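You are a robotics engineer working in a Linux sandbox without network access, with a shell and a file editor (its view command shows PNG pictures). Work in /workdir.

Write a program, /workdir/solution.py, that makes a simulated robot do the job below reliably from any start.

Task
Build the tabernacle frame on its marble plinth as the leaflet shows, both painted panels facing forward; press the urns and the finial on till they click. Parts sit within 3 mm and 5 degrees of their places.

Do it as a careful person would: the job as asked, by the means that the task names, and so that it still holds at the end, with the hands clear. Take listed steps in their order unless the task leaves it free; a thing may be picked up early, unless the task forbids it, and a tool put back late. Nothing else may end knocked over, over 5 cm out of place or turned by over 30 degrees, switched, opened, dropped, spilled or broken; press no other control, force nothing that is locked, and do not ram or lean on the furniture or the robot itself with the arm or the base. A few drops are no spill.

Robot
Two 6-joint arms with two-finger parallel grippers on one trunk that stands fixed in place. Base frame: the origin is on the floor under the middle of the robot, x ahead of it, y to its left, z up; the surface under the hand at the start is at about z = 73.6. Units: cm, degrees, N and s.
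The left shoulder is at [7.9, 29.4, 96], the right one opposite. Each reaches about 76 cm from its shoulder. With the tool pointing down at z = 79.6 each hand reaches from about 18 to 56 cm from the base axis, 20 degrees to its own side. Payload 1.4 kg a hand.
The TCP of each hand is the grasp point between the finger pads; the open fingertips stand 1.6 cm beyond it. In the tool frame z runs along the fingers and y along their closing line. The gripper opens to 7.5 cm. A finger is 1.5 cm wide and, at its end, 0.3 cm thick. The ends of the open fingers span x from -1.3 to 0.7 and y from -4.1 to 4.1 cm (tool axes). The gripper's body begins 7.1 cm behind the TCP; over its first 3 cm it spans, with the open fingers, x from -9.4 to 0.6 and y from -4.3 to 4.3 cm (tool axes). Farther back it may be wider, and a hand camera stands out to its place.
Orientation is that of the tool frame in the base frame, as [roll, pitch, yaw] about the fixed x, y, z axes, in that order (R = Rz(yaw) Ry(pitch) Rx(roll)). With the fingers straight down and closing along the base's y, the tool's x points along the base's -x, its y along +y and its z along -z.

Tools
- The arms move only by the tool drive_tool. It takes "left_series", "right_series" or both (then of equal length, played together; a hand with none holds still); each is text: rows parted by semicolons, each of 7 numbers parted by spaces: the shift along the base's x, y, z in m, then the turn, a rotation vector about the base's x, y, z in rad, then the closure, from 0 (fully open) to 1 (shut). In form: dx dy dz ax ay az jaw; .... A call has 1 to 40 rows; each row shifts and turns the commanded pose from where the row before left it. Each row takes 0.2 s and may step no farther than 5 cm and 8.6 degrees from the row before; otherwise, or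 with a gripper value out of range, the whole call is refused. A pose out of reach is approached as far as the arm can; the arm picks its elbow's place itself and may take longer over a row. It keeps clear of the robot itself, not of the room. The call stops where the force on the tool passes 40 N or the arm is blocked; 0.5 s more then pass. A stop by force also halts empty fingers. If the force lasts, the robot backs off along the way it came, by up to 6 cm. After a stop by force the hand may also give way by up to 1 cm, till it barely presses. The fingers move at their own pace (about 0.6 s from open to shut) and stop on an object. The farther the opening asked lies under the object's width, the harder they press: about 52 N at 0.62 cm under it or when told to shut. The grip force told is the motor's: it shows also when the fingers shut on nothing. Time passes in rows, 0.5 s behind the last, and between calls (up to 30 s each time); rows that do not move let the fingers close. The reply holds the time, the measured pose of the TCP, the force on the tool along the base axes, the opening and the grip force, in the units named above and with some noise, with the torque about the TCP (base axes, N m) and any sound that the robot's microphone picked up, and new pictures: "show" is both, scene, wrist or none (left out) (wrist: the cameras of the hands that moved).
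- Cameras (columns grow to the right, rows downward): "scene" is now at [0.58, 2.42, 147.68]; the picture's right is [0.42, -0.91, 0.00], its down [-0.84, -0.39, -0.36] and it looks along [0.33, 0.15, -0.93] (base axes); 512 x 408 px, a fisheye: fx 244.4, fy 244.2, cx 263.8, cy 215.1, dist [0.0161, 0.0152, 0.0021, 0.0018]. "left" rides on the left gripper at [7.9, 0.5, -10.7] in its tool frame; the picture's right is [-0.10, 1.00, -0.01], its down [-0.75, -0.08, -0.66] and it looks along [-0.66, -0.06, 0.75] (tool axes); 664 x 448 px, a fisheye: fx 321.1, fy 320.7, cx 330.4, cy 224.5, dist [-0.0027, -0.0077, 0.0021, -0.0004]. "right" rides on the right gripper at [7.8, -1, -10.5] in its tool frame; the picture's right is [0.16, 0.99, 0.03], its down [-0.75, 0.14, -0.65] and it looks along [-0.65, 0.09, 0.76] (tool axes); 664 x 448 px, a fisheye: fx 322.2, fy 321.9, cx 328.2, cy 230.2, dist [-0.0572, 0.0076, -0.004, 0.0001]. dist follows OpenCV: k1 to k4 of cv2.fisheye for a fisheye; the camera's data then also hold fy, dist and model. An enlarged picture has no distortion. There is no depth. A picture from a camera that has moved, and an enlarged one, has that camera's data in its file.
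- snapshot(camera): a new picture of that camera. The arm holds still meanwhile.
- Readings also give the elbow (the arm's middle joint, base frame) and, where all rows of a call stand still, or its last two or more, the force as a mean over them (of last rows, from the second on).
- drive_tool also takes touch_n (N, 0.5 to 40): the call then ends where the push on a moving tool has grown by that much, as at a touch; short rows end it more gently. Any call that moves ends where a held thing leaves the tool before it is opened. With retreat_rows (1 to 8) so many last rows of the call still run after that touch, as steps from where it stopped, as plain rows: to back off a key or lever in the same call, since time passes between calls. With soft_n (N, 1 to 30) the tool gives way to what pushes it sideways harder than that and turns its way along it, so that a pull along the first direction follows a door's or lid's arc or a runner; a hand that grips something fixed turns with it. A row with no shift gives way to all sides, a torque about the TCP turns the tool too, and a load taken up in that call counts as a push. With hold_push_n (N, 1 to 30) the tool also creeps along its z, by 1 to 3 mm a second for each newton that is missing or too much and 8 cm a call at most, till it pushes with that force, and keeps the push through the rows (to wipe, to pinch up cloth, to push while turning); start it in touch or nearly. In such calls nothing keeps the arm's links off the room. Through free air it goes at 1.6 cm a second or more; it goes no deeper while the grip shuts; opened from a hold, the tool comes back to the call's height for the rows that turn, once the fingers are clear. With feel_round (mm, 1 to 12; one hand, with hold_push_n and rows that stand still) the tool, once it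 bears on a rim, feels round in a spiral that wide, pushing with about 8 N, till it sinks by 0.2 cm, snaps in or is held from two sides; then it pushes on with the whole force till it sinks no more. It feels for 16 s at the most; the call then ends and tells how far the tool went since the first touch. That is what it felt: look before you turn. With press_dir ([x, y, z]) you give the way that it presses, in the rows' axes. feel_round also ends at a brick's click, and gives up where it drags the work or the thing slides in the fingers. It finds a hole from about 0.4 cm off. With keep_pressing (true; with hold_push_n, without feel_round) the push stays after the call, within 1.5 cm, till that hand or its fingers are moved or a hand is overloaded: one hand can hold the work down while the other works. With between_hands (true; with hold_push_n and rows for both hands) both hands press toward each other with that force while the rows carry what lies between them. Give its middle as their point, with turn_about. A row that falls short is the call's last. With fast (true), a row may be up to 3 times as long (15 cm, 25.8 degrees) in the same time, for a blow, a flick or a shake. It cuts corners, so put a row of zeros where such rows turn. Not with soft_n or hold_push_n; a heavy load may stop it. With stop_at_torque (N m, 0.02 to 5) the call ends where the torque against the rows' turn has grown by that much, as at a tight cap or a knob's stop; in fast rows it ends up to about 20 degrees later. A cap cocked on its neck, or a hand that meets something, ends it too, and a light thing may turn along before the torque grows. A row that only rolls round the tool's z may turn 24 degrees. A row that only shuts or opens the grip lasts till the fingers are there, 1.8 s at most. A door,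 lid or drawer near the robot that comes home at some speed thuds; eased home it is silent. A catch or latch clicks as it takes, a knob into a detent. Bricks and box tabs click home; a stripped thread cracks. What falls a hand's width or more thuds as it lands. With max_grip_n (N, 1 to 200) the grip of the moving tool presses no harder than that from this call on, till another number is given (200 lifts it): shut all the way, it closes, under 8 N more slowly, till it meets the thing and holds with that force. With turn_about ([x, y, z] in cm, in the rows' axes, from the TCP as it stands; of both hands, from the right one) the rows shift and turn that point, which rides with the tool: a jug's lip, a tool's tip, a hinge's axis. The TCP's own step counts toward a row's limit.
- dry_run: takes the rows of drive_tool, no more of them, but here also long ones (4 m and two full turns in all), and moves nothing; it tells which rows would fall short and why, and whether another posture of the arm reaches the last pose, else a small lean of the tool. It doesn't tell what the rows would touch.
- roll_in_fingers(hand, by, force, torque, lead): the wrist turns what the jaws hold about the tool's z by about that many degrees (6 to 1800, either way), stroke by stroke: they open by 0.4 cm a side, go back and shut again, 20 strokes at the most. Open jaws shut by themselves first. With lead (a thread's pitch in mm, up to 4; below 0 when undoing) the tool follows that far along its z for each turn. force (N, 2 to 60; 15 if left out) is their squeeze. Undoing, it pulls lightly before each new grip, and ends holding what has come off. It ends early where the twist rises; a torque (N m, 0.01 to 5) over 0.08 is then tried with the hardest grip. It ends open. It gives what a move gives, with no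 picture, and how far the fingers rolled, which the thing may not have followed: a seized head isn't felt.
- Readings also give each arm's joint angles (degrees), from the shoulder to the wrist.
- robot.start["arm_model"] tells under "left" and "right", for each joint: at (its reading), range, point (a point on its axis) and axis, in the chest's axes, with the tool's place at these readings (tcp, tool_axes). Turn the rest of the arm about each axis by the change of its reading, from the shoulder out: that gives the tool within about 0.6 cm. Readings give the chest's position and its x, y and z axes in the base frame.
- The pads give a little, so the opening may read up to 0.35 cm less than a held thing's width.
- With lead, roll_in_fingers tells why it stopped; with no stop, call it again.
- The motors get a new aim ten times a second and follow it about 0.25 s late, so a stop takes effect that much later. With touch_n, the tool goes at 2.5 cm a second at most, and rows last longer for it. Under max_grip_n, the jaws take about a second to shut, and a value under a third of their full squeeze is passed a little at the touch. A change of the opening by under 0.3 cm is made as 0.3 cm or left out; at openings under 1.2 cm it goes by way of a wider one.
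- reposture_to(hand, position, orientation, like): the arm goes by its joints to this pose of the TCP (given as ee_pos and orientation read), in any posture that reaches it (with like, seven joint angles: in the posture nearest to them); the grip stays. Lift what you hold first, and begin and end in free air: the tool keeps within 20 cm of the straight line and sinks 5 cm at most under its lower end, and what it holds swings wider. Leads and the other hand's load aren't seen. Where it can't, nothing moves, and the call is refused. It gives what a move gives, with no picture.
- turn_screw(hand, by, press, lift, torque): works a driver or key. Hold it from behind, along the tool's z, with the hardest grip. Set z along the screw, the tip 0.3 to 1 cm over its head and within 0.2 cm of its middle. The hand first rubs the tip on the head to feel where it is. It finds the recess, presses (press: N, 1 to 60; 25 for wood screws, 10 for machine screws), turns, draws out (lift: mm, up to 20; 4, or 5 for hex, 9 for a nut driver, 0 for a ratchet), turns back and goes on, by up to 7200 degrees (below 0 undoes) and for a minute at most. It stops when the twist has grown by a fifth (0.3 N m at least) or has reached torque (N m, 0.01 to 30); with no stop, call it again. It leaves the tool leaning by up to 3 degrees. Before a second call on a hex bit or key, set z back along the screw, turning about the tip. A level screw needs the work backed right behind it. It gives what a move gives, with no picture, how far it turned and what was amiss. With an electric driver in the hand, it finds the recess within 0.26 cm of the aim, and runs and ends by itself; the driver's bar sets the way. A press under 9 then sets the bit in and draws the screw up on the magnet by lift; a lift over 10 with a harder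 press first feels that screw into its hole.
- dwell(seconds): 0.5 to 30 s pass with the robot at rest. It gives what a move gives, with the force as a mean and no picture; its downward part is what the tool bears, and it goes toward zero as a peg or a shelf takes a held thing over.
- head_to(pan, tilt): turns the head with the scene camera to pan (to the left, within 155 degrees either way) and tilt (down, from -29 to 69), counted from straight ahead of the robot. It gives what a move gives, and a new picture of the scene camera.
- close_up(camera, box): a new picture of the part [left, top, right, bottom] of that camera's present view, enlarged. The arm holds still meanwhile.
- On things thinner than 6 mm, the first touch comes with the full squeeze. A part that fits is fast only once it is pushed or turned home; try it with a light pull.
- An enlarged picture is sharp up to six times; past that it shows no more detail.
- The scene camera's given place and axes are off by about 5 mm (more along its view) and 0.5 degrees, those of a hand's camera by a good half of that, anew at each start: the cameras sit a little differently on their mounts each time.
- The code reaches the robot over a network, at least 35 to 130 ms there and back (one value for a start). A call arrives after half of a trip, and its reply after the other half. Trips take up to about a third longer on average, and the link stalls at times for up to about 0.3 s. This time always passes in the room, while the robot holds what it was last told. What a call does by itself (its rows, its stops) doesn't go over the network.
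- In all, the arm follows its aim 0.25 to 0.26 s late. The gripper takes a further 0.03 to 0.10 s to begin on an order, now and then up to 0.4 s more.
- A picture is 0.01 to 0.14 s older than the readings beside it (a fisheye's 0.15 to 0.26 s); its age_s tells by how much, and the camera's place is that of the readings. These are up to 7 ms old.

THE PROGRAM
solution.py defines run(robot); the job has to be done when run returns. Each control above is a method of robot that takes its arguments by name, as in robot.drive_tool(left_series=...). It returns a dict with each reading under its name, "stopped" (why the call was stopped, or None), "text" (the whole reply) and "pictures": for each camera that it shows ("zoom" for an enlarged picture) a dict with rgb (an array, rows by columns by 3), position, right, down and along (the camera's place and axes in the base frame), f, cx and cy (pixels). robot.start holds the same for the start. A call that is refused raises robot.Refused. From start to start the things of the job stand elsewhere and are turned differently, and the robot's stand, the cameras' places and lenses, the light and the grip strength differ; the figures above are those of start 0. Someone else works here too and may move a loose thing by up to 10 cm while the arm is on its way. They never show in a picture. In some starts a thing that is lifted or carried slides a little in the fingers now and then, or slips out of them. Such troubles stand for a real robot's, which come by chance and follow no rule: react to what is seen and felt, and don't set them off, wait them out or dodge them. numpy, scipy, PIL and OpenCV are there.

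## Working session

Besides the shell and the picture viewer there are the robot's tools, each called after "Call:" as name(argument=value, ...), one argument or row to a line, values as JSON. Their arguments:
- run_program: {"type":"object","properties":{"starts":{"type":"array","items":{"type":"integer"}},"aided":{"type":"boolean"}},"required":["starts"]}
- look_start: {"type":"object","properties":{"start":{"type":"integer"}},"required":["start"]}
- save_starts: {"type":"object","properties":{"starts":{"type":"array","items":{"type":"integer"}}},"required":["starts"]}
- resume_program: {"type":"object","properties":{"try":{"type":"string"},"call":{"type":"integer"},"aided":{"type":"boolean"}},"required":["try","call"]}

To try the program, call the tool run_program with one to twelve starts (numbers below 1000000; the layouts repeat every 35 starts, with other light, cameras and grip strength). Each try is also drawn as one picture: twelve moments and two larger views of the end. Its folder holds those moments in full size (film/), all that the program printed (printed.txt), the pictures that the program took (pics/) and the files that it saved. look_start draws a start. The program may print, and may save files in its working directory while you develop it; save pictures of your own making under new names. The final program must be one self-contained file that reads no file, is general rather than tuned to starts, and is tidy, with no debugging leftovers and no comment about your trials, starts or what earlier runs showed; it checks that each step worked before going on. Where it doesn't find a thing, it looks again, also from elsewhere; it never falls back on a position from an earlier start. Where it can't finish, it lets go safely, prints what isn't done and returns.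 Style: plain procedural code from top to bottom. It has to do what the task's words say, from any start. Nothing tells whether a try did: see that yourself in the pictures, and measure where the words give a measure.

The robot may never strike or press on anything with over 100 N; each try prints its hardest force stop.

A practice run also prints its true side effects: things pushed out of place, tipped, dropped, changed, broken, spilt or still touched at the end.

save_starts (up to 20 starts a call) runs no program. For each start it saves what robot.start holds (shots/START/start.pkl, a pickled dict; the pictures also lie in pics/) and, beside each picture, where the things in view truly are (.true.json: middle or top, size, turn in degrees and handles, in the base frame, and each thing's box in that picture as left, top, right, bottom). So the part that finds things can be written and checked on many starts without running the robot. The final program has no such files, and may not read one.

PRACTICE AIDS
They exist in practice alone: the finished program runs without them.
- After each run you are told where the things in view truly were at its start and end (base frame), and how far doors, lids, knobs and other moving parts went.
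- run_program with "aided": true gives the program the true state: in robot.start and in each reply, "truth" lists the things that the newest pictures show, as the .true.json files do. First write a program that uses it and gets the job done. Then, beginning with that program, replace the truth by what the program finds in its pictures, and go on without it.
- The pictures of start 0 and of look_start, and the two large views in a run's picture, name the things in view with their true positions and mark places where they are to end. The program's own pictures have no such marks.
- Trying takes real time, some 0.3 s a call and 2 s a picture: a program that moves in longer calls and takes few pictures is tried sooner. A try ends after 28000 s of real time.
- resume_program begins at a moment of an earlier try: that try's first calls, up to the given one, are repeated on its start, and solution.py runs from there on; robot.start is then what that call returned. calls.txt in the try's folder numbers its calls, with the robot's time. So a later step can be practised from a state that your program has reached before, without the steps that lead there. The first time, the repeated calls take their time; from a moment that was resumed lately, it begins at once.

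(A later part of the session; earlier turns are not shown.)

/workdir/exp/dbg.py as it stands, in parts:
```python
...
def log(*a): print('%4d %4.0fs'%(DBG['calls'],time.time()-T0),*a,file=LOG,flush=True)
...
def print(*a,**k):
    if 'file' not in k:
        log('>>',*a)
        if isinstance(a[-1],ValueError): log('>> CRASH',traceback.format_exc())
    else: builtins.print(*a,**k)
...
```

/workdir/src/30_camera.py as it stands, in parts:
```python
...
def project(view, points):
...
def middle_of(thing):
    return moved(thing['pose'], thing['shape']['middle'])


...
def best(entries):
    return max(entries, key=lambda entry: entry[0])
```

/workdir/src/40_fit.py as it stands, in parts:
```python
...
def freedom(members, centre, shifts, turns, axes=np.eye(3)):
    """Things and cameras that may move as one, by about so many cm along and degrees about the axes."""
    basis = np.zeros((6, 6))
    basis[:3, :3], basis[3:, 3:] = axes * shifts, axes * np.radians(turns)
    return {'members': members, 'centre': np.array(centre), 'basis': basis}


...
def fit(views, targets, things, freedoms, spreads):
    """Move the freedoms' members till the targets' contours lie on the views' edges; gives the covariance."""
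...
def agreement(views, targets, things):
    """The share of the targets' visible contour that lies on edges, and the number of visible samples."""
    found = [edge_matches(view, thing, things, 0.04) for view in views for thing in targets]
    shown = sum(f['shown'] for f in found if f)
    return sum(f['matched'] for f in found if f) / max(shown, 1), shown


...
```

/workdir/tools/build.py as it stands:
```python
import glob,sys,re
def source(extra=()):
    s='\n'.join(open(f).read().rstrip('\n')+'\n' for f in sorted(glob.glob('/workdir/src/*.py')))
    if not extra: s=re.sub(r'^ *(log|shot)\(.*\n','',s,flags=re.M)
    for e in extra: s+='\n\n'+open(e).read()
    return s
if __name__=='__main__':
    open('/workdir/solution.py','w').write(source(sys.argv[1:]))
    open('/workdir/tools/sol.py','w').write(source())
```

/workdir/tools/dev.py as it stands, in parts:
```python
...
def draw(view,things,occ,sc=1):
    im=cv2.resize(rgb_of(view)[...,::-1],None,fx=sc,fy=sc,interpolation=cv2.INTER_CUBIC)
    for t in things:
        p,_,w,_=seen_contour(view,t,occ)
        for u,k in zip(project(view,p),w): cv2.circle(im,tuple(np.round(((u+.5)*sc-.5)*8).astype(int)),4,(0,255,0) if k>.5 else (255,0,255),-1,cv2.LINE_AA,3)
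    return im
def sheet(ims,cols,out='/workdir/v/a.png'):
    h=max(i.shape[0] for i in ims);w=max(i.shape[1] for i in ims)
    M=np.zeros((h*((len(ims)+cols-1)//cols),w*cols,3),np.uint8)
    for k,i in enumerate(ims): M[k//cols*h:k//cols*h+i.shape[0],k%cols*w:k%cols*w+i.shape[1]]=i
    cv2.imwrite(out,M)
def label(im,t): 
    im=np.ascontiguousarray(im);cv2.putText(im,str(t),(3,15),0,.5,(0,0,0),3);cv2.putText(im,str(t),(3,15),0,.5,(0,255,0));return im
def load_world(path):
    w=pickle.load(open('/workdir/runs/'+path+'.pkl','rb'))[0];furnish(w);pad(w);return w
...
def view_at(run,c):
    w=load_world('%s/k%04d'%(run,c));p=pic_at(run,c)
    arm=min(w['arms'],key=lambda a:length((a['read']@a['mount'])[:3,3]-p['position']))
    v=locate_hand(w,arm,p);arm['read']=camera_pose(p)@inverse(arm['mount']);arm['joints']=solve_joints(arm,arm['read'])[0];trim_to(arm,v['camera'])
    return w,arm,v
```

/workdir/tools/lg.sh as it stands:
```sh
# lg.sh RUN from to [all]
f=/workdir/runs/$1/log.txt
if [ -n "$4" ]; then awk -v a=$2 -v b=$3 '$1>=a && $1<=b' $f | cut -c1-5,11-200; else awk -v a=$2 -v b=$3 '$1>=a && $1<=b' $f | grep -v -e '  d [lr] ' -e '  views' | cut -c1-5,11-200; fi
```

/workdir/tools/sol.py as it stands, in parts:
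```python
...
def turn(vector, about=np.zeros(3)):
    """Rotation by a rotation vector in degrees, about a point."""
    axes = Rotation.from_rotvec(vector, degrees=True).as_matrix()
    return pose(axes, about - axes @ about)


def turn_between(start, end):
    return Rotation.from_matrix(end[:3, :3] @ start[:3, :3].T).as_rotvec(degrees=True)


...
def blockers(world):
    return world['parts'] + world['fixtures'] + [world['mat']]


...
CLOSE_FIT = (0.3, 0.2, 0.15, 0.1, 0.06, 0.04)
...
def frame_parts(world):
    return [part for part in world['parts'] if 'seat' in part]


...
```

Call:
run_program(
  starts=[140,141,146,149,154,157,162],
  aided=true,
)

```text
start 140: the program ran to its end; ended at 1347 s after 645 calls; force stops 0; side effects: none; picture: runs/050_start140/film.png
truly, at the start (base frame, cm): marble plinth middle [37.2, 19.0, 76.1], turned 17.0 degrees; blue pedestal middle [36.3, -14.7, 77.0], turned -38.0 degrees; column base middle [51.8, 9.6, 75.8], turned -116.0 degrees; red column middle [45.8, -11.0, 80.3], turned -20.0 degrees; column capital middle [49.5, -16.8, 75.3], turned -115.0 degrees; blue pedestal middle [43.3, 0.5, 77.0], turned 35.0 degrees; column base middle [28.8, -33.0, 75.8], turned 147.0 degrees; red column middle [45.3, -21.8, 80.3], turned -34.0 degrees; column capital middle [61.7, -15.8, 75.3], turned 75.0 degrees; blue apron panel middle [55.4, 13.1, 76.3], turned 85.0 degrees; gilt sill middle [35.6, 45.9, 75.1], turned -86.0 degrees; landscape panel middle [53.0, -19.7, 81.0], turned 85.0 degrees; blue frieze middle [42.5, 41.0, 76.6], turned 83.0 degrees; gilt cornice middle [52.0, 41.6, 75.4], turned 81.0 degrees; gilt pediment middle [62.9, 46.2, 76.8], turned 127.0 degrees; gilt urn middle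 [34.7, 5.4, 75.7], turned 156.0 degrees
truly, at the end (base frame, cm): marble plinth middle [37.2, 19.0, 76.1], turned 17.0 degrees; column capital middle [44.5, 21.1, 92.2], turned -74.0 degrees; column base middle [30.1, 16.8, 81.9], turned -25.0 degrees; red column middle [30.1, 16.7, 88.1], turned 33.0 degrees; gilt sill middle [37.2, 19.0, 80.1], turned -163.0 degrees; blue frieze middle [37.2, 18.9, 95.0], turned 17.0 degrees; gilt cornice middle [37.2, 18.9, 96.1], turned 17.0 degrees; gilt pediment middle [37.3, 18.9, 98.4], turned -163.0 degrees; gilt urn middle [29.3, 16.5, 98.0], turned 167.0 degrees; gilt urn middle [45.1, 21.3, 98.0], turned 91.0 degrees; red finial middle [37.3, 18.9, 101.3], turned -88.0 degrees

start 141: the program ran to its end; ended at 1392 s after 686 calls; force stops 0; side effects: none; picture: runs/050_start141/film.png
truly, at the start (base frame, cm): marble plinth middle [38.3, 19.8, 76.8], turned -75.0 degrees; blue pedestal middle [23.5, 10.6, 77.6], turned 59.0 degrees; column base middle [62.6, -2.7, 76.4], turned 4.0 degrees; red column middle [45.6, -9.1, 80.9], turned -72.0 degrees; column capital middle [53.7, -22.0, 76.0], turned 179.0 degrees; blue pedestal middle [39.4, -14.3, 77.6], turned 93.0 degrees; column base middle [32.9, -1.5, 76.4], turned -5.0 degrees; red column middle [48.6, -15.4, 80.9], turned -74.0 degrees; column capital middle [38.2, -23.8, 76.0], turned 138.0 degrees; blue apron panel middle [49.9, 20.1, 76.9], turned 99.0 degrees; gilt sill middle [21.6, 50.0, 75.8], turned 86.0 degrees; landscape panel middle [53.0, -12.4, 81.6], turned -20.0 degrees; blue frieze middle [30.5, 46.7, 77.2], turned 105.0 degrees; gilt cornice middle [37.2, 49.5, 76.1], turned 97.0 degrees; gilt pediment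 middle [49.9, 52.3, 77.4], turned 69.0 degrees; gilt urn middle [25.6, 3.3, 76.4], turned -54.0 degrees
truly, at the end (base frame, cm): marble plinth middle [38.3, 19.8, 76.8], turned -75.0 degrees; column base middle [40.2, 12.6, 82.5], turned -9.0 degrees; red column middle [36.5, 26.8, 88.5], turned -18.0 degrees; column base middle [36.4, 26.8, 82.5], turned 47.0 degrees; red column middle [40.2, 12.6, 88.5], turned -23.0 degrees; gilt sill middle [38.3, 19.7, 80.7], turned -75.0 degrees; landscape panel middle [38.3, 19.7, 86.9], turned -76.0 degrees; blue frieze middle [38.3, 19.6, 95.3], turned 105.0 degrees; gilt cornice middle [38.3, 19.6, 96.3], turned 105.0 degrees; gilt pediment middle [38.3, 19.6, 98.6], turned -76.0 degrees; gilt urn middle [36.3, 27.5, 98.2], turned 89.0 degrees; gilt urn middle [40.4, 11.8, 98.2], turned 179.0 degrees; red finial middle [38.3, 19.6, 101.4], turned -150.0 degrees

start 146: the program ran to its end; ended at 1393 s after 720 calls; force stops 0; side effects: none; picture: runs/050_start146/film.png
truly, at the start (base frame, cm): marble plinth middle [44.6, 10.3, 76.7], turned 132.0 degrees; blue pedestal middle [57.0, 2.3, 77.5], turned -100.0 degrees; column base middle [44.4, -24.7, 76.3], turned 178.0 degrees; red column middle [53.5, -12.4, 80.7], turned 75.0 degrees; column capital middle [35.3, -6.1, 75.9], turned -16.0 degrees; blue pedestal middle [61.4, -6.8, 77.5], turned 21.0 degrees; column base middle [39.6, -34.6, 76.3], turned 3.0 degrees; red column middle [54.2, -21.7, 80.7], turned -101.0 degrees; column capital middle [37.6, -10.2, 75.9], turned -63.0 degrees; blue apron panel middle [61.8, 14.3, 76.8], turned 91.0 degrees; gilt sill middle [36.8, 40.9, 75.7], turned 95.0 degrees; landscape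 panel middle [65.0, -15.1, 81.4], turned 27.0 degrees; blue frieze middle [45.4, 40.8, 77.1], turned 90.0 degrees; gilt cornice middle [54.6, 42.0, 76.0], turned 89.0 degrees; gilt pediment middle [63.7, 52.7, 77.3], turned -93.0 degrees; gilt urn middle [34.2, -1.2, 76.3], turned -78.0 degrees
truly, at the end (base frame, cm): marble plinth middle [44.6, 10.3, 76.7], turned 132.0 degrees; column base middle [39.9, 15.6, 82.2], turned -118.0 degrees; red column middle [49.5, 4.9, 88.2], turned 91.0 degrees; red column middle [39.9, 15.5, 88.2], turned -53.0 degrees; gilt sill middle [44.6, 10.3, 80.5], turned -48.0 degrees; landscape panel middle [44.6, 10.3, 86.6], turned -48.0 degrees; blue frieze middle [44.7, 10.1, 94.9], turned -48.0 degrees; gilt cornice middle [44.6, 10.1, 95.9], turned -48.0 degrees; gilt pediment middle [44.7, 10.1, 98.1], turned 132.0 degrees; gilt urn middle [39.4, 16.1, 97.7], turned 88.0 degrees; gilt urn middle [50.0, 4.2, 97.7], turned -77.0 degrees; red finial middle [44.7, 10.1, 100.9], turned -153.0 degrees

start 149: the program ran to its end; ended at 1354 s after 676 calls; force stops 0; side effects: none; picture: runs/050_start149/film.png
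truly, at the start (base frame, cm): marble plinth middle [44.2, 8.5, 75.7], turned -168.0 degrees; blue pedestal middle [43.4, -7.3, 76.5], turned 152.0 degrees; column base middle [64.3, -8.0, 75.4], turned -128.0 degrees; red column middle [56.3, -15.1, 79.6], turned -116.0 degrees; column capital middle [32.7, -12.2, 74.1], turned 17.0 degrees; blue pedestal middle [45.8, -33.8, 76.5], turned -15.0 degrees; column base middle [38.9, -35.8, 75.4], turned 169.0 degrees; red column middle [55.6, -20.0, 79.6], turned -172.0 degrees; column capital middle [50.8, -9.0, 75.0], turned 76.0 degrees; blue apron panel middle [62.7, 12.0, 75.9], turned 93.0 degrees; gilt sill middle [38.0, 28.8, 74.8], turned 102.0 degrees; landscape panel middle [65.8, -19.7, 80.3], turned -37.0 degrees; blue frieze middle [47.9, 44.3, 76.1], turned -85.0 degrees; gilt cornice middle [56.4, 37.5, 75.1], turned 81.0 degrees; gilt pediment middle [68.3, 42.3, 76.3], turned -139.0 degrees; gilt urn middle [40.4, -25.1, 75.3], turned -18.0 degrees
truly, at the end (base frame, cm): marble plinth middle [44.2, 8.5, 75.7], turned -168.0 degrees; column base middle [37.5, 7.0, 81.1], turned -79.0 degrees; red column middle [37.5, 7.0, 86.9], turned -122.0 degrees; gilt sill middle [44.3, 8.4, 79.4], turned -168.0 degrees; blue frieze middle [44.4, 8.4, 93.3], turned -168.0 degrees; gilt cornice middle [44.3, 8.5, 94.3], turned 12.0 degrees; gilt pediment middle [44.3, 8.5, 96.5], turned -168.0 degrees; gilt urn middle [36.8, 6.8, 96.1], turned 160.0 degrees; gilt urn middle [51.9, 10.1, 96.1], turned -47.0 degrees; red finial middle [44.3, 8.5, 99.2], turned 158.0 degrees

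start 154: the program ran to its end; ended at 1387 s after 668 calls; force stops 0; side effects: none; picture: runs/050_start154/film.png
truly, at the start (base frame, cm): marble plinth middle [41.8, 19.5, 76.7], turned -50.0 degrees; blue pedestal middle [35.4, 35.4, 77.6], turned 94.0 degrees; column base middle [28.5, 21.6, 76.4], turned 40.0 degrees; red column middle [47.2, 0.6, 80.8], turned 126.0 degrees; column capital middle [41.7, -21.7, 75.9], turned 72.0 degrees; blue pedestal middle [32.8, -10.5, 77.6], turned -126.0 degrees; column base middle [32.4, -21.6, 76.4], turned 96.0 degrees; red column middle [47.6, -5.0, 80.8], turned 71.0 degrees; column capital middle [34.2, 6.8, 75.9], turned -61.0 degrees; blue apron panel middle [55.0, 25.8, 76.9], turned 92.0 degrees; gilt sill middle [32.5, 51.6, 75.7], turned 90.0 degrees; landscape panel middle [57.7, -6.5, 81.5], turned 147.0 degrees; blue frieze middle [38.5, 54.1, 77.1], turned 88.0 degrees; gilt cornice middle [46.7, 53.4, 76.0], turned 86.0 degrees; gilt pediment middle [57.4, 58.2, 77.3], turned 120.0 degrees; gilt urn middle [46.3, 5.6, 76.3], turned 79.0 degrees
truly, at the end (base frame, cm): marble plinth middle [41.8, 19.5, 76.7], turned -50.0 degrees; column base middle [37.3, 25.0, 82.3], turned 60.0 degrees; red column middle [37.3, 25.0, 88.3], turned 138.0 degrees; red column middle [46.5, 13.9, 88.3], turned 53.0 degrees; gilt sill middle [41.8, 19.4, 80.5], turned -51.0 degrees; landscape panel middle [41.8, 19.5, 86.7], turned -51.0 degrees; blue frieze middle [41.9, 19.4, 95.0], turned -50.0 degrees; gilt cornice middle [41.9, 19.4, 96.0], turned -50.0 degrees; gilt pediment middle [41.9, 19.4, 98.3], turned 130.0 degrees; gilt urn middle [47.0, 13.3, 97.8], turned 160.0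 degrees; gilt urn middle [36.8, 25.5, 97.8], turned -92.0 degrees; red finial middle [41.9, 19.4, 101.0], turned 24.0 degrees

start 157: the program ran to its end; ended at 1602 s after 809 calls; force stops 0; side effects: none; picture: runs/050_start157/film.png
truly, at the start (base frame, cm): marble plinth middle [46.4, -1.3, 76.5], turned -64.0 degrees; blue pedestal middle [32.2, -34.1, 77.4], turned 23.0 degrees; column base middle [54.6, -40.4, 76.1], turned -53.0 degrees; red column middle [49.8, -22.4, 80.7], turned -108.0 degrees; column capital middle [40.9, -38.9, 75.7], turned 83.0 degrees; blue pedestal middle [64.5, -22.9, 77.4], turned 85.0 degrees; column base middle [55.7, 16.8, 76.1], turned 28.0 degrees; red column middle [48.8, -28.7, 80.7], turned 19.0 degrees; column capital middle [48.9, -17.9, 75.7], turned -37.0 degrees; blue apron panel middle [58.0, 2.2, 76.6], turned 72.0 degrees; gilt sill middle [36.2, 35.1, 75.5], turned -91.0 degrees; landscape panel middle [59.0, -30.1, 81.4], turned 47.0 degrees; blue frieze middle [64.0, 38.1, 76.9], turned -46.0 degrees; gilt cornice middle [31.9, 5.1, 75.8], turned -85.0 degrees; gilt pediment middle [48.6, 40.1, 77.1], turned -85.0 degrees; gilt urn middle [40.7, -30.0, 76.1], turned -172.0 degrees
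truly, at the end (base frame, cm): marble plinth middle [46.4, -1.3, 76.5], turned -64.0 degrees; blue pedestal middle [43.1, 5.4, 79.3], turned -64.0 degrees; column base middle [49.7, -8.0, 82.2], turned -47.0 degrees; red column middle [49.7, -8.0, 88.4], turned -91.0 degrees; column capital middle [43.1, 5.4, 92.5], turned 117.0 degrees; column base middle [43.1, 5.4, 82.2], turned -145.0 degrees; red column middle [43.1, 5.3, 88.4], turned -13.0 degrees; gilt sill middle [46.4, -1.3, 80.4], turned 116.0 degrees; landscape panel middle [46.4, -1.3, 86.7], turned -64.0 degrees; blue frieze middle [46.4, -1.4, 95.3], turned -64.0 degrees; gilt cornice middle [46.4, -1.4, 96.3], turned -64.0 degrees; gilt pediment middle [46.4, -1.4, 98.7], turned 116.0 degrees; gilt urn middle [50.0, -8.7, 98.2], turned -140.0 degrees; gilt urn middle [42.8, 6.0, 98.2], turned 101.0 degrees; red finial middle [46.4, -1.4, 101.5], turned -109.0 degrees

start 162: the program ran to its end; ended at 1471 s after 696 calls; force stops 0; side effects: none; picture: runs/050_start162/film.png
truly, at the start (base frame, cm): marble plinth middle [39.0, 11.3, 77.2], turned -84.0 degrees; blue pedestal middle [29.6, 4.5, 78.0], turned 6.0 degrees; column base middle [37.0, -13.2, 76.8], turned -73.0 degrees; red column middle [48.0, -11.9, 81.3], turned 111.0 degrees; column capital middle [65.3, -12.1, 76.4], turned 126.0 degrees; blue pedestal middle [33.0, -36.1, 78.0], turned 70.0 degrees; column base middle [29.5, -15.0, 76.8], turned 95.0 degrees; red column middle [48.8, -23.4, 81.3], turned -25.0 degrees; column capital middle [45.7, -30.3, 76.4], turned -101.0 degrees; blue apron panel middle [51.0, 13.2, 77.3], turned 98.0 degrees; gilt sill middle [46.6, 45.7, 76.2], turned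 -37.0 degrees; landscape panel middle [55.3, -20.7, 82.0], turned 57.0 degrees; blue frieze middle [33.5, 37.8, 77.6], turned -85.0 degrees; gilt cornice middle [27.2, 28.7, 76.5], turned 97.0 degrees; gilt pediment middle [47.2, 11.9, 77.8], turned 98.0 degrees; gilt urn middle [29.6, -0.7, 76.7], turned -43.0 degrees
truly, at the end (base frame, cm): marble plinth middle [40.1, 2.2, 77.2], turned -84.0 degrees; column base middle [40.9, -5.0, 82.9], turned 121.0 degrees; red column middle [39.4, 9.6, 88.9], turned 142.0 degrees; column base middle [39.4, 9.6, 82.9], turned -71.0 degrees; red column middle [41.0, -5.0, 88.9], turned -2.0 degrees; gilt sill middle [40.1, 2.3, 81.1], turned -84.0 degrees; landscape panel middle [40.1, 2.3, 87.3], turned -84.0 degrees; blue frieze middle [40.2, 2.2, 95.7], turned 96.0 degrees; gilt cornice middle [40.2, 2.2, 96.8], turned 96.0 degrees; gilt pediment middle [40.2, 2.2, 99.1], turned 96.0 degrees; gilt urn middle [41.0, -5.8, 98.6], turned -97.0 degrees; gilt urn middle [39.3, 10.3, 98.6], turned 154.0 degrees; red finial middle [40.2, 2.2, 101.9], turned 171.0 degrees
```

```bash
cd /workdir; python tools/sum.py 050 | grep -i -A1 "setback" | cut -c1-330; cat > tools/fin.py <<'E'
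import pickle,glob,sys,numpy as np
def load(run):
    out=[]
    with open(run+'/truth.pkl','rb') as f:
        while True:
            try: out.append(pickle.load(f))
            except EOFError: return out
F={'pedestal':90,'capital':90,'base':0,'column':0,'urn':0,'finial':0,'apron':180,'landscape':180}
def kind(n):
    for k in 'plinth pedestal base capital column apron sill landscape frieze cornice pediment urn finial'.split():
        if k in n: return k
def rel(t,P):
    a=np.radians(P['yaw']);d=np.array(t['centre'])-P['centre'];s=P['size'][0]/22
    x,y=d[0]*np.cos(a)+d[1]*np.sin(a),-d[0]*np.sin(a)+d[1]*np.cos(a);k=kind(t['name'])
    e=int(np.sign(x)) if k in('pedestal','capital','base','column','urn') else 0
    x-=e*s*(8.3 if k=='urn' else 7.5);f=F.get(k,180)
    return k,e,x,y,((t['yaw']-P['yaw']+f/2)%f-f/2 if f else 0),t['tilt'],(t['foot_top_z'][0]-P['foot_top_z'][0])/s
if __name__=='__main__':
  for run in sorted(glob.glob('/workdir/runs/'+sys.argv[1]+'*')):
    P=None;last={}
    for c,n,T in load(run):
        T=T['things'] if isinstance(T,dict) else T
        for t in T:
            if 'plinth' in t['name']: P=t
        for t in T:
            if P and kind(t['name']) not in (None,'plinth'):
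                r=rel(t,P)
                if np.hypot(*r[2:4])<1: last[r[:2]]=(c,*r[2:],t['yaw'])
    print(run[-12:],c,'faces',last['apron',0][-1],last['landscape',0][-1],' '.join('%s@%d:%.2f/%d/%d'%(k[0][:4],v[0],np.hypot(*v[1:3]),v[3],v[4]) for k,v in last.items()))
E
python tools/fin.py 050
```

```text
   [202 Setback: the right arm was stopped in row 6 (right hand): the held thing left the tool; the commanded pose ] {217 miss } +lands/r base/rp colum/l colum/r +lands/r lands/l capit/l capit/r friez/l corni/l pedim/l +finia/r {539 miss } finia/l <580 snap> P15 urn/l <628 snap> P15 urn/r <671 snap> P15 {686 miss }
   [686 The frame is built.] 
--
   [181 Setback: the grip on the pedestal no longer suits its seat](189 m0.96 s0.3) {207 miss } pedes/r sill/l base/l base/r colum/r colum/r +lands/r(410 m0.58 s0.0) lands/l*~* capit/r capit/r friez/l(532 m0.93 s0.5)~* corni/l~ pedim/l +finia/r finia/r <672 snap> P12 +urn/r urn/l <740 snap> P12 urn/r*** <794 snap> P6 {809 miss }
   [809 The frame is built.] 
050_start140 645 faces -163.0 -163.0 apro@645:0.10/0/0 pede@645:0.06/-1/0 pede@645:0.04/0/0 sill@645:0.00/0/0 base@645:0.10/0/0 base@645:0.04/0/0 colu@645:0.10/0/0 colu@645:0.12/0/0 land@645:0.14/0/0 capi@645:0.18/-1/0 capi@645:0.12/0/0 frie@645:0.10/0/0 corn@645:0.10/0/0 pedi@645:0.14/0/0 urn@645:0.08/0/0
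050_start141 686 faces -75.0 -76.0 apro@686:0.00/0/0 pede@686:0.08/0/0 pede@686:0.02/0/0 sill@686:0.10/0/0 base@686:0.08/0/0 base@686:0.12/0/0 colu@686:0.13/0/0 colu@686:0.12/0/0 land@686:0.10/-1/0 capi@686:0.13/0/0 capi@686:0.12/-1/0 frie@686:0.20/0/0 corn@686:0.20/0/0 pedi@686:0.20/-1/0 urn@686:0.17/0/0
050_start146 720 faces -48.0 -48.0 apro@720:0.00/0/0 pede@720:0.05/0/0 pede@720:0.06/0/0 sill@720:0.00/0/0 base@720:0.12/0/0 base@720:0.10/0/0 colu@720:0.18/0/0 colu@720:0.10/0/0 land@720:0.00/0/0 capi@720:0.18/0/0 capi@720:0.18/0/0 frie@720:0.22/0/0 corn@720:0.20/0/0 pedi@720:0.22/0/0 urn@720:0.17/0/0
050_start149 676 faces -168.0 -168.0 apro@676:0.00/0/0 pede@676:0.11/0/0 pede@676:0.12/0/0 sill@676:0.14/0/0 base@676:0.11/0/0 base@676:0.12/0/0 colu@676:0.11/0/0 colu@676:0.12/0/0 land@676:0.14/0/0 capi@676:0.20/1/0 capi@676:0.12/0/0 frie@676:0.22/0/0 corn@676:0.10/0/0 pedi@676:0.10/0/0 urn@676:0.16/0/0
050_start154 668 faces -50.0 -51.0 apro@668:0.10/0/0 pede@668:0.16/0/0 pede@668:0.08/0/0 sill@668:0.10/-1/0 base@668:0.15/0/0 base@668:0.08/0/0 colu@668:0.15/0/0 colu@668:0.08/0/0 land@668:0.00/-1/0 capi@668:0.15/0/0 capi@668:0.08/-1/0 frie@668:0.14/0/0 corn@668:0.14/0/0 pedi@668:0.14/0/0 urn@668:0.09/0/0
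050_start157 809 faces -64.0 -64.0 apro@809:0.00/0/0 pede@809:0.05/0/0 pede@809:0.09/0/0 sill@809:0.00/0/0 base@809:0.05/0/0 base@809:0.05/0/0 colu@809:0.09/0/0 colu@809:0.05/0/0 land@809:0.00/0/0 capi@809:0.05/1/0 capi@809:0.05/1/0 frie@809:0.10/0/0 corn@809:0.10/0/0 pedi@809:0.10/0/0 urn@809:0.01/0/0
050_start162 696 faces -84.0 -84.0 apro@696:0.00/0/0 pede@696:0.07/0/0 pede@696:0.10/0/0 sill@696:0.10/0/0 base@696:0.13/0/0 base@696:0.10/0/0 colu@696:0.13/0/0 colu@696:0.16/0/0 land@696:0.10/0/0 capi@696:0.13/1/0 capi@696:0.16/0/0 frie@696:0.10/0/0 corn@696:0.10/0/0 pedi@696:0.10/0/0 urn@696:0.08/0/0
```

```bash
cd /workdir && awk '/== capital/{p=1} /== cornice/{p=0} p' runs/049_start163/log.txt | awk '$1>500' | grep -E "==|hov|low|wig|seen|held" | cut -c1-150; echo; for r in runs/04[789]_* runs/050_*; do awk '/== /{k=$4} /   seen/{if(k=="capital")print}' $r/log.txt | sed 's/.*\] \[\(.*\)\] \([0-9]\) \([0-9]\)/\1/' | awk '{printf "%s ",$3}'; done
```

```text
 501  959s   held landscape m0.93 [ 0. -0. -0.] [ 0. -0.  0.] w 0.88
 501  959s     hov [0. 0. 0.] [ 0.02 -0.06  0.09] [-0.1 -0.  -0.2] sight 71
 502  962s     low -0.04 [ 0.03 -0.09  0.06] [-0.  -0.1 -0.2] [ 0.  1. -0.]
 508  974s    seen [ 0.93  0.73  0.19 -0.06  0.04  0.23] [0. 0. 0.] [-0.03  0.01 -0.03] 1 1
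 508  974s == capital 13 left True w2.8 tilt 30 30
 518  987s   held capital m0.94 [-0.04 -0.05  0.09] [ 0.04 -0.56 -0.1 ] w 2.76
 521  996s   held capital m0.93 [ 0. -0.  0.] [-0.  0.  0.] w 2.76
 524 1001s   held capital m0.94 [-0.  0.  0.] [-0. -0. -0.] w 2.76
 527 1006s   held capital m0.93 [ 0. -0.  0.] [ 0.  0. -0.] w 2.76
 527 1006s     hov [0. 0. 0.] [-0.04  0.04 -0.11] [ 0.1  0.3 -0. ] sight -1
 528 1010s     low 0.47 [ 0.01 -0.01  0.67] [-0.1  0.1 -0.1] [ 2. -0.  1.]
 529 1014s     low 0.00 [-0.05 -0.01  0.17] [ 0.   0.2 -0.1] [ 2. -0.  1.]
 535 1022s    seen [0.84 0.01 0.03 0.11] [ 0.03 -0.01  0.01] [ 0.13 -0.01  0.14] 1 1
 535 1023s == capital 14 left True w2.8 tilt 40 40
 546 1035s   held capital m0.94 [-0.06 -0.05  0.06] [ 0.07 -0.47 -0.09] w 2.75
 548 1041s   held capital m0.86 [-0. -0. -0.] [0. 0. 0.] w 2.75
 550 1045s   held capital m0.87 [-0.  0.  0.] [ 0. -0.  0.] w 2.75
 552 1049s   held capital m0.81 [ 0. -0. -0.] [0. 0. 0.] w 2.75
 552 1049s     hov [0. 0. 0.] [-0.01 -0.01  0.1 ] [ 0.1 -0.3  0.1] sight 0
 553 1053s     low 0.47 [-0.1  -0.01  0.54] [ 0.1 -0.3  0.1] [ 5. -4.  2.]
 554 1057s     low 0.00 [-0.05 -0.01  0.2 ] [-0.  -0.3 -0. ] [ 3. -2.  1.]
 560 1065s    seen [ 0.66 -0.11 -0.09  0.03] [ 0.    0.01 -0.  ] [ 0.25 -0.1  -0.81] 1 1
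 560 1066s == frieze 25 left False w3.6 tilt 0 0
 572 1081s   held frieze m0.98 [ 0.01 -0.04 -0.08] [ 0.11 -0.06  0.03] w 3.56
 576 1097s   held frieze m0.98 [ 0. -0.  0.] [-0.  0. -0.] w 3.56
 583 1106s == frieze 16 left True w3.6 tilt 30 30
 597 1127s   held frieze m0.98 [-0.03 -0.05  0.02] [0.08 0.21 0.41] w 3.58
 600 1139s   held frieze m0.94 [-0.  0.  0.] [ 0.  0. -0.] w 3.58
 603 1146s   held frieze m0.94 [-0. -0.  0.] [ 0.  0. -0.] w 3.58
 606 1153s   held frieze m0.96 [0. 0. 0.] [ 0. -0.  0.] w 3.58
 606 1153s     hov [0. 0. 0.] [ 0.07 -0.1   0.15] [-0.1 -0.1 -0.3] sight -83
 609 1159s   held frieze m0.95 [ 0. -0. -0.] [0. 0. 0.] w 3.58
 609 1160s     hov [0. 0. 0.] [-0.07 -0.06 -0.01] [-0.1  0.1 -0.1] sight -83
 612 1166s   held frieze m0.96 [ 0. -0. -0.] [ 0. -0. -0.] w 3.58
 612 1166s     hov [0. 0. 0.] [0.01 0.08 0.03] [-0.1 -0.1 -0.1] sight -83
 613 1174s     low 0.05 [-0.02  0.07  0.1 ] [-0.1 -0.1 -0.1] [ 2.  0. -1.]
 619 1186s    seen [0.85 0.66 0.66 0.66] [-0.01  0.04 -0.02] [ 0.04 -0.61  0.2 ] 1 1

-0.15 0.27 -0.3 0.17 -0.5 -0.21 -0.28 0.05 -0.07 0.07 0.12 -0.34 0.61 0.02 -0.25 0.19 -0.14 -1.94 -0.27 0.21 0.07 0.03 -0.21 -0.05 0.16 0.1 0.02 -0.13 -0.75 0.89 0.05 0.05 -0.06 0.04 0.14 -0.81 -0.12 -0.15 -0.67 -0.05 0.37 -0.04 -0.07 0.14 0.36 -0.38 -0.13 0.15 0.18 -0.13 -0.31 0.01 0. 0.24 0.43 0.03 
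```

```bash
cd /workdir/tools && cat ../src/40_fit.py | sed -n 1,98p; cat > capyaw.py <<'E'
from dev import *
import re
for run in sorted(sum((glob.glob('/workdir/runs/'+a+'*') for a in sys.argv[1:]),[])):
    r=run.split('/')[-1];k=None;lastlook=None;items=[]
    for l in open(run+'/log.txt'):
        t=l.split()
        if len(t)>3 and t[2]=='==': k=t[3]
        if len(t)>3 and t[2]=='look': lastlook=int(t[0])
        if len(t)>3 and t[2]=='seen' and k in('capital','frieze'): items.append((k,lastlook,int(t[0]),re.findall(r'\[(.*?)\]',l)))
    out=[]
    for k,c,c2,lg in items:
        w,arm,v=view_at(r,c)
        w2=load_world('%s/w%04d'%(r,c2));w['parts']=w2['parts']
        res=[]
        for p in frame_parts(w):
            if p['kind']!='capital': continue
            home=p['pose'];tr=[];things=blockers(w)
            for y in (-10,-5,0,5,10):
                p['pose']=home@turn(y*Z)
                fit([v],[p],things,[freedom([p],p['pose'][:3,3],[.1,.1,.04],[.3,.3,5])],CLOSE_FIT[2:])
                m,s=agreement([v],[p],things)
                tr.append((m,s,turn_between(home,p['pose'])[2]))
            p['pose']=home;res.append('%+d:%.1f(%.2f,%d)'%(np.sign(p['seat'][1]),best(tr)[2],*best(tr)[:2]))
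        out.append(k[0]+'[%s] '%lg[-1].split()[-1]*(k=='capital')+' '.join(sorted(res)))
    print(r[-8:],' | '.join(out),flush=True)
E
(python capyaw.py 050 047 > /tmp/c1.txt 2>&1 &) ; python capyaw.py 049 048 2>&1 | tail -20; sleep 5; cat /tmp/c1.txt
```

```text
# ---------------------------------------------------------------- fitting poses to edges

def among(item, items):
    return any(item is other for other in items)


def without(items, *dropped):
    return [item for item in items if not among(item, dropped)]


def move_along(items, motion):
    for item in items:
        item['pose'] = motion @ item['pose']


def freedom(members, centre, shifts, turns, axes=np.eye(3)):
    """Things and cameras that may move as one, by about so many cm along and degrees about the axes."""
    basis = np.zeros((6, 6))
    basis[:3, :3], basis[3:, 3:] = axes * shifts, axes * np.radians(turns)
    return {'members': members, 'centre': np.array(centre), 'basis': basis}


def edge_matches(view, thing, things, spread):
    """For each contour point: how its edge moves with it in pixels per cm, the miss in pixels, and a weight."""
    points, tangents, weights, ways_out = seen_contour(view, thing, things)
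    if len(points) < 5:
        return None
    pixels, normals = pixel_normals(view, points, tangents)
    rates = dot(project(view, points[:, None] + 0.01 * np.eye(3)) - pixels[:, None], normals[:, None]) / 0.01
    blur = np.maximum(spread * length(rates), 0.7)
    offsets, strengths = edge_candidates(view, pixels, normals, min(int(3 * np.median(blur)) + 1, 90))
    likely = strengths / (strengths + 0.06) * np.exp(-0.5 * (offsets / blur[:, None]) ** 2)
    top = np.arange(len(points)), likely.argmax(1)
    close = (strengths[top] > 0) & (np.abs(offsets[top]) < 0.8 + 0.05 * length(rates))
    trust = weights * likely[top] / (likely.sum(1) + 0.15) / (0.25 + (0.02 * length(rates)) ** 2 + 0.05 * blur ** 2)
    return {'points': points, 'rates': rates, 'misses': offsets[top], 'trust': trust / 10,
            'shown': weights.sum(), 'matched': weights @ close}


def fit(views, targets, things, freedoms, spreads):
    """Move the freedoms' members till the targets' contours lie on the views' edges; gives the covariance."""
    amounts = np.zeros(6 * len(freedoms))
    for spread in spreads:
        normal, pull = np.eye(len(amounts)), -amounts
        for view, thing in itertools.product(views, targets):
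            found = edge_matches(view, thing, things, spread)
            if found is not None:
                slopes = np.zeros((len(found['points']), len(amounts)))
                for k, free in enumerate(freedoms):
                    sense = among(thing, free['members']) - among(view['camera'], free['members'])
                    if sense:
                        levers = np.cross(found['points'] - free['centre'], found['rates'])
                        slopes[:, 6 * k:6 * k + 6] = sense * np.hstack([found['rates'], levers]) @ free['basis']
                normal = normal + slopes.T @ (slopes * found['trust'][:, None])
                pull = pull + slopes.T @ (found['trust'] * found['misses'])
        steps = np.linalg.solve(normal, pull)
        amounts = amounts + steps
        for free, step in zip(freedoms, steps.reshape(-1, 6)):
            twist = free['basis'] @ step
            move_along(free['members'], shift(twist[:3]) @ turn(np.degrees(twist[3:]), free['centre']))
            free['centre'] = free['centre'] + twist[:3]
    return inverse(normal)


def agreement(views, targets, things):
    """The share of the targets' visible contour that lies on edges, and the number of visible samples."""
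    found = [edge_matches(view, thing, things, 0.04) for view in views for thing in targets]
    shown = sum(f['shown'] for f in found if f)
    return sum(f['matched'] for f in found if f) / max(shown, 1), shown


def swing_into_line(view, targets, things, degrees):
    """Turn a view's camera by up to so many degrees, till the contours roughly cover the edges."""
    found = group_contour(view, targets, things)
    camera, start, tried = view['camera'], view['camera']['pose'], []
    for roll in 1.5 * np.arange(-(degrees // 1.5), degrees // 1.5 + 1):
        camera['pose'] = start @ turn(roll * Z)
        score, offset = best_shift(view, found, 2, np.radians(degrees) * view['focal'][0])
        right, down = np.degrees(offset / view['focal'])
        tried.append((score, camera['pose'] @ turn([down, -right, 0])))
    camera['pose'] = best(tried)[1]


def group_contour(view, group, things):
    return [np.concatenate(column) for column in zip(*(seen_contour(view, thing, things) for thing in group))]


def slide_into_line(view, group, others, reach, yaws):
    """Slide things on their level, by up to so many cm, till their contours roughly cover the edges."""
    middle, tried = middle_of(group[0]), []
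    pixels = reach * view['focal'][0] / length(middle - eye_of(view))
    for yaw in yaws:
        trial = [dict(thing, pose=turn(yaw * Z, middle) @ thing['pose']) for thing in group]
        score, offset = best_shift(view, group_contour(view, trial, others + trial), int(pixels / 16) + 1, pixels)
        place = on_level(view, project(view, middle) + offset, middle[2])
        tried.append((score, shift(place - middle) @ turn(yaw * Z, middle)))
    move_along(group, best(tried)[1])
start115 c[-0.25] -1:-1.1(0.95,50) | c[0.19] +1:1.9(0.84,62) -1:-2.5(0.79,49) | f+1:-10.0(0.00,0) -1:-10.0(0.00,0)
start116 c[-0.14] -1:-2.0(0.91,51) | c[-1.94] +1:-5.5(0.99,55) -1:0.2(0.90,47) | f+1:-10.0(0.00,0) -1:-10.0(0.00,0)
start121 c[-0.27] -1:-1.1(0.99,40) | c[0.21] +1:-0.5(0.91,52) -1:1.7(0.85,48) | f+1:-10.0(0.00,0) -1:-10.0(0.00,0)
start123 c[0.07] -1:-0.0(0.98,41) | c[0.03] +1:-0.3(0.94,49) -1:-1.0(0.81,49) | f+1:-10.0(0.00,0) -1:-10.0(0.00,0)
start124 c[-0.21] -1:-0.1(0.82,49) | c[-0.05] +1:-0.7(0.96,50) -1:-2.4(0.93,43) | f+1:0.8(0.83,9) -1:-10.0(0.00,0)
start126 c[0.16] -1:0.8(0.91,60) | c[0.1] +1:1.4(0.91,63) -1:-1.3(0.83,48) | f+1:-10.0(0.00,0) -1:-10.0(0.00,0)
start133 c[0.02] -1:-1.1(0.86,60) | c[-0.13] +1:0.9(0.90,58) -1:3.3(0.81,52) | f+1:-10.0(0.00,0) -1:-10.0(0.00,0)
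start143 c[-0.75] -1:-2.1(0.93,46) | c[0.89] +1:2.3(0.95,51) -1:-2.3(0.89,44) | f+1:-10.0(0.00,0) -1:-10.0(0.00,0)
start155 c[0.05] -1:0.9(0.94,59) | c[0.05] +1:0.1(0.92,50) -1:5.6(0.88,62) | f+1:-10.0(0.00,0) -1:-10.0(0.00,0)
start160 c[-0.06] -1:1.2(0.86,48) | c[0.04] +1:-0.8(0.93,47) -1:-10.0(0.00,0) | f+1:-10.0(0.00,0) -1:-10.0(0.00,0)
start163 c[0.14] -1:0.1(0.79,51) | c[-0.81] +1:-4.1(0.91,49) -1:5.2(0.84,60) | f+1:-10.0(0.00,0) -1:-10.0(0.00,0)
start166 c[-0.12] -1:-1.4(0.98,50) | c[-0.15] +1:-1.3(0.93,51) -1:-0.1(0.89,60) | f+1:-10.0(0.00,0) -1:-10.0(0.00,0)
start167 c[-0.67] -1:-0.3(0.87,49) | c[-0.05] +1:0.4(0.87,50) -1:-4.5(0.86,59) | f+1:-10.0(0.00,0) -1:-10.0(0.00,0)
start171 c[0.37] -1:0.2(0.92,49) | c[-0.04] +1:-0.2(0.89,61) -1:2.1(0.83,49) | f+1:-0.4(0.92,3) -1:-10.0(0.00,0)
start107 c[-0.15] -1:0.7(0.95,46) | c[0.27] +1:2.3(0.98,39) -1:-10.0(0.00,0) | f+1:-10.0(0.00,0) -1:-10.0(0.00,0)
start109 c[-0.3] -1:-1.8(0.99,49) | c[0.17] +1:-1.0(0.95,52) -1:-3.0(0.88,43) | f+1:-10.0(0.00,0) -1:-10.0(0.00,0)
start110 c[-0.5] -1:-0.8(0.92,49) | c[-0.21] +1:-0.1(0.87,54) -1:-10.0(0.00,0) | f+1:-10.0(0.00,0) -1:-10.0(0.00,0)
start112 c[-0.28] -1:-0.3(0.87,53) | c[0.05] +1:-1.1(0.93,50) -1:2.8(0.78,50) | f+1:1.1(0.90,8) -1:-10.0(0.00,0)
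start113 c[-0.07] -1:0.4(0.93,51) | c[0.07] +1:0.1(0.97,45) -1:-4.5(0.85,57) | f+1:-10.0(0.00,0) -1:-10.0(0.00,0)
start117 c[0.12] -1:0.1(0.94,47) | c[-0.34] +1:-0.1(0.94,51) -1:-0.2(0.84,48) | f+1:-0.6(0.75,5) -1:-10.0(0.00,0)
start118 c[0.61] -1:1.1(0.88,48) | c[0.02] +1:1.5(0.90,49) -1:2.4(0.93,44) | f+1:-10.0(0.00,0) -1:-10.0(0.00,0)
start140 c[-0.07] -1:0.4(0.98,41) | c[0.14] +1:1.6(0.93,46) -1:-0.7(0.88,47) | f+1:-10.0(0.00,0) -1:-10.0(0.00,0)
start141 c[0.36] -1:1.8(0.88,50) | c[-0.38] +1:-3.1(0.87,47) -1:3.4(0.83,53) | f+1:-10.0(0.00,0) -1:-10.0(0.00,0)
start146 c[-0.13] -1:1.1(0.90,50) | c[0.15] +1:-0.8(0.94,57) -1:-10.0(0.00,0) | f+1:-10.0(0.00,0) -1:-10.0(0.00,0)
start149 c[0.18] -1:1.8(0.96,44) | c[-0.13] +1:-1.6(0.91,49) -1:3.3(0.94,43) | f+1:-10.0(0.00,0) -1:-10.0(0.00,0)
start154 c[-0.31] -1:-0.6(0.85,50) | c[0.01] +1:1.4(0.91,52) -1:-8.8(0.75,60) | f+1:-10.0(0.00,0) -1:-10.0(0.00,0)
start157 c[0.] -1:-0.3(0.98,46) | c[0.24] +1:-0.2(0.96,47) -1:3.1(0.93,59) | f+1:-10.0(0.00,0) -1:-10.0(0.00,0)
start162 c[0.43] -1:1.6(0.93,50) | c[0.03] +1:0.8(0.91,49) -1:1.0(0.71,41) | f+1:-10.0(0.00,0) -1:-10.0(0.00,0)
```

```bash
cd /workdir; grep -n "seen.*-1.94" runs/048_start116/log.txt | cut -c1-40; cd tools; bash lg.sh 049_start163 551 560 all | cut -c1-170; c=$(grep "seen.*-1.94" ../runs/048_start116/log.txt | awk '{print $1}'); grep "== capital" ../runs/048_start116/log.txt; bash lg.sh 048_start116 $((c-10)) $c all | cut -c1-170; ls ../runs/048_start116/o0$c* ../runs/049_start163/o0560*
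```

```text
535: 435  854s    seen [0.89 0.02 0.12 0
 551        d l F 13 [-0.21 -0.58  0.37] miss [-0.01 -0.04  0.08] 0.2 [ 3. -3.  0.] [ 35.  43.  55.  47. 110.  32.] 
 552    look left [ 35.  43.  55.  47. 110.  32.] m0.88 d0.06 a0.11
 552    views [array([ 0.81, 67.  ])] [0.77 0.73] 2
 552    held capital m0.81 [ 0. -0. -0.] [0. 0. 0.] w 2.75
 552      hov [0. 0. 0.] [-0.01 -0.01  0.1 ] [ 0.1 -0.3  0.1] sight 0
 553        d l T 9 [-0.03  0.   -1.34] miss [-0.09 -0.    0.07] 0.1 [ 5. -4.  2.] [ 35.  42.  59.  43. 110.  32.] 
 553      low 0.47 [-0.1  -0.01  0.54] [ 0.1 -0.3  0.1] [ 5. -4.  2.]
 554        d l T 5 [-0.   -0.   -0.47] miss [-0.04  0.    0.2 ] 0.2 [ 3. -2.  1.] [ 35.  42.  60.  42. 110.  32.] 
 554      low 0.00 [-0.05 -0.01  0.2 ] [-0.  -0.3 -0. ] [ 3. -2.  1.]
 555        d l F 4 [-0.04  0.    0.2 ] miss [-0.03 -0.05  0.07] 0.1 [ 3. -2.  0.] [ 35.  42.  60.  42. 110.  32.] 
 556        d l F 3 [0. 0. 0.] miss [0.01 0.03 0.  ] 0.3 [ 2. -1.  1.] [ 35.  42.  60.  42. 110.  31.] 
 557        d l F 3 [0. 0. 0.] miss [-0.04  0.07 -0.07] 0.2 [-1.  1. -1.] [ 35.  42.  60.  42. 110.  32.] 
 558        d l F 12 [-2.26 -0.06  3.97] miss [ 0.21 -0.13  0.12] 0.5 [ 3. -1. -0.] [ 37.  38.  57.  49. 110.  33.] 
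 559    look left [ 37.  38.  57.  49. 110.  33.] m0.85 d0.09 a0.15
 560     seen [ 0.66 -0.11 -0.09  0.03] [ 0.    0.01 -0.  ] [ 0.25 -0.1  -0.81] 1 1
 560  dump frieze
 560  == frieze 25 left False w3.6 tilt 0 0
 333  673s == capital 16 right False w2.9 tilt 10 10
 357  720s == capital 8 left True w2.9 tilt 20 20
 388  774s == capital 17 right False w2.9 tilt 40 40
 409  806s == capital 8 left True w2.9 tilt 10 10
 425        d l F 13 [ 0.14 -0.2  -0.73] miss [-0.03 -0.03 -0.06] 0.2 [1. 0. 1.] [  3.  -1. 110.  64.  94.  18.] 
 426    look left [  3.  -1. 110.  64.  94.  18.] m0.88 d0.05 a0.11
 427    views [array([ 0.93, 55.4 ]), array([ 0.95, 45.6 ])] [0.87 0.86] 2
 427    held capital m0.94 [-0.  0.  0.] [ 0. -0.  0.] w 2.85
 427      hov [0. 0. 0.] [-0.03 -0.05 -0.08] [0.1 0.  0. ] sight 10
 428        d l T 8 [-0.01  0.01 -1.2 ] miss [ 0.02 -0.02 -0.02] 0.2 [-1.  0.  1.] [  3.  -0. 112.  61.  94.  18.] 
 428      low 0.56 [-0.   -0.07  0.54] [ 0.  -0.1 -0. ] [-1.  0.  1.]
 429        d l T 6 [ 0.   -0.   -0.56] miss [ 0.03 -0.05  0.06] 0.2 [1. 0. 2.] [  3.  -0. 113.  60.  94.  18.] 
 429      low 0.00 [ 0.   -0.1   0.07] [ 0.  -0.1 -0. ] [1. 0. 2.]
 430        d l F 4 [ 0.03 -0.05  0.06] miss [-0.01  0.01 -0.03] 0.0 [-2.  0. -0.] [  3.  -0. 113.  60.  94.  18.] 
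 431        d l F 3 [0. 0. 0.] miss [0.04 0.01 0.  ] 0.1 [1. 0. 1.] [  3.  -0. 113.  60.  94.  18.] 
 432        d l F 3 [0. 0. 0.] miss [0.02 0.   0.  ] 0.1 [1. 0. 1.] [  3.  -0. 113.  60.  94.  18.] 
 433        d l F 12 [-0.55 -0.09  4.48] miss [-0.15  0.01 -0.4 ] 0.5 [-1.  1. -2.] [  3.  -2. 106.  70.  94.  18.] 
 434    look left [  3.  -2. 106.  70.  94.  18.] m0.84 d0.04 a0.14
 435     seen [0.89 0.02 0.12 0.75] [-0.01  0.04  0.  ] [ 0.22  0.32 -1.94] 1 1
 435  dump frieze
 435  == frieze 8 left True w3.7 tilt 10 10
../runs/048_start116/o0435_after.jpg
../runs/048_start116/o0435_after_s.jpg
../runs/049_start163/o0560_after.jpg
../runs/049_start163/o0560_after_s.jpg
```

```bash
cd /workdir/tools && cat > t.py <<'E'
from dev import *
ims=[]
for r,cs,c2 in (('048_start116',(426,434),435),('049_start163',(552,559),560)):
    for c in cs:
        w,arm,v=view_at(r,c);w2=load_world('%s/w%04d'%(r,c2))
        p=[p for p in frame_parts(w2) if p['kind']=='capital' and p['seat'][1]>0][0]
        q=arm['held'] or p
        im=draw(v,[q],blockers(w) if arm['held'] else blockers(w2),4)
        u=project(v,middle_of(q))*4
        im=cv2.getRectSubPix(im,(440,440),tuple(map(float,u)))[::-1,::-1]
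        ims.append(label(im,r+' %d'%c))
sheet(ims,4)
E
python t.py
```

```text
(no output)
```

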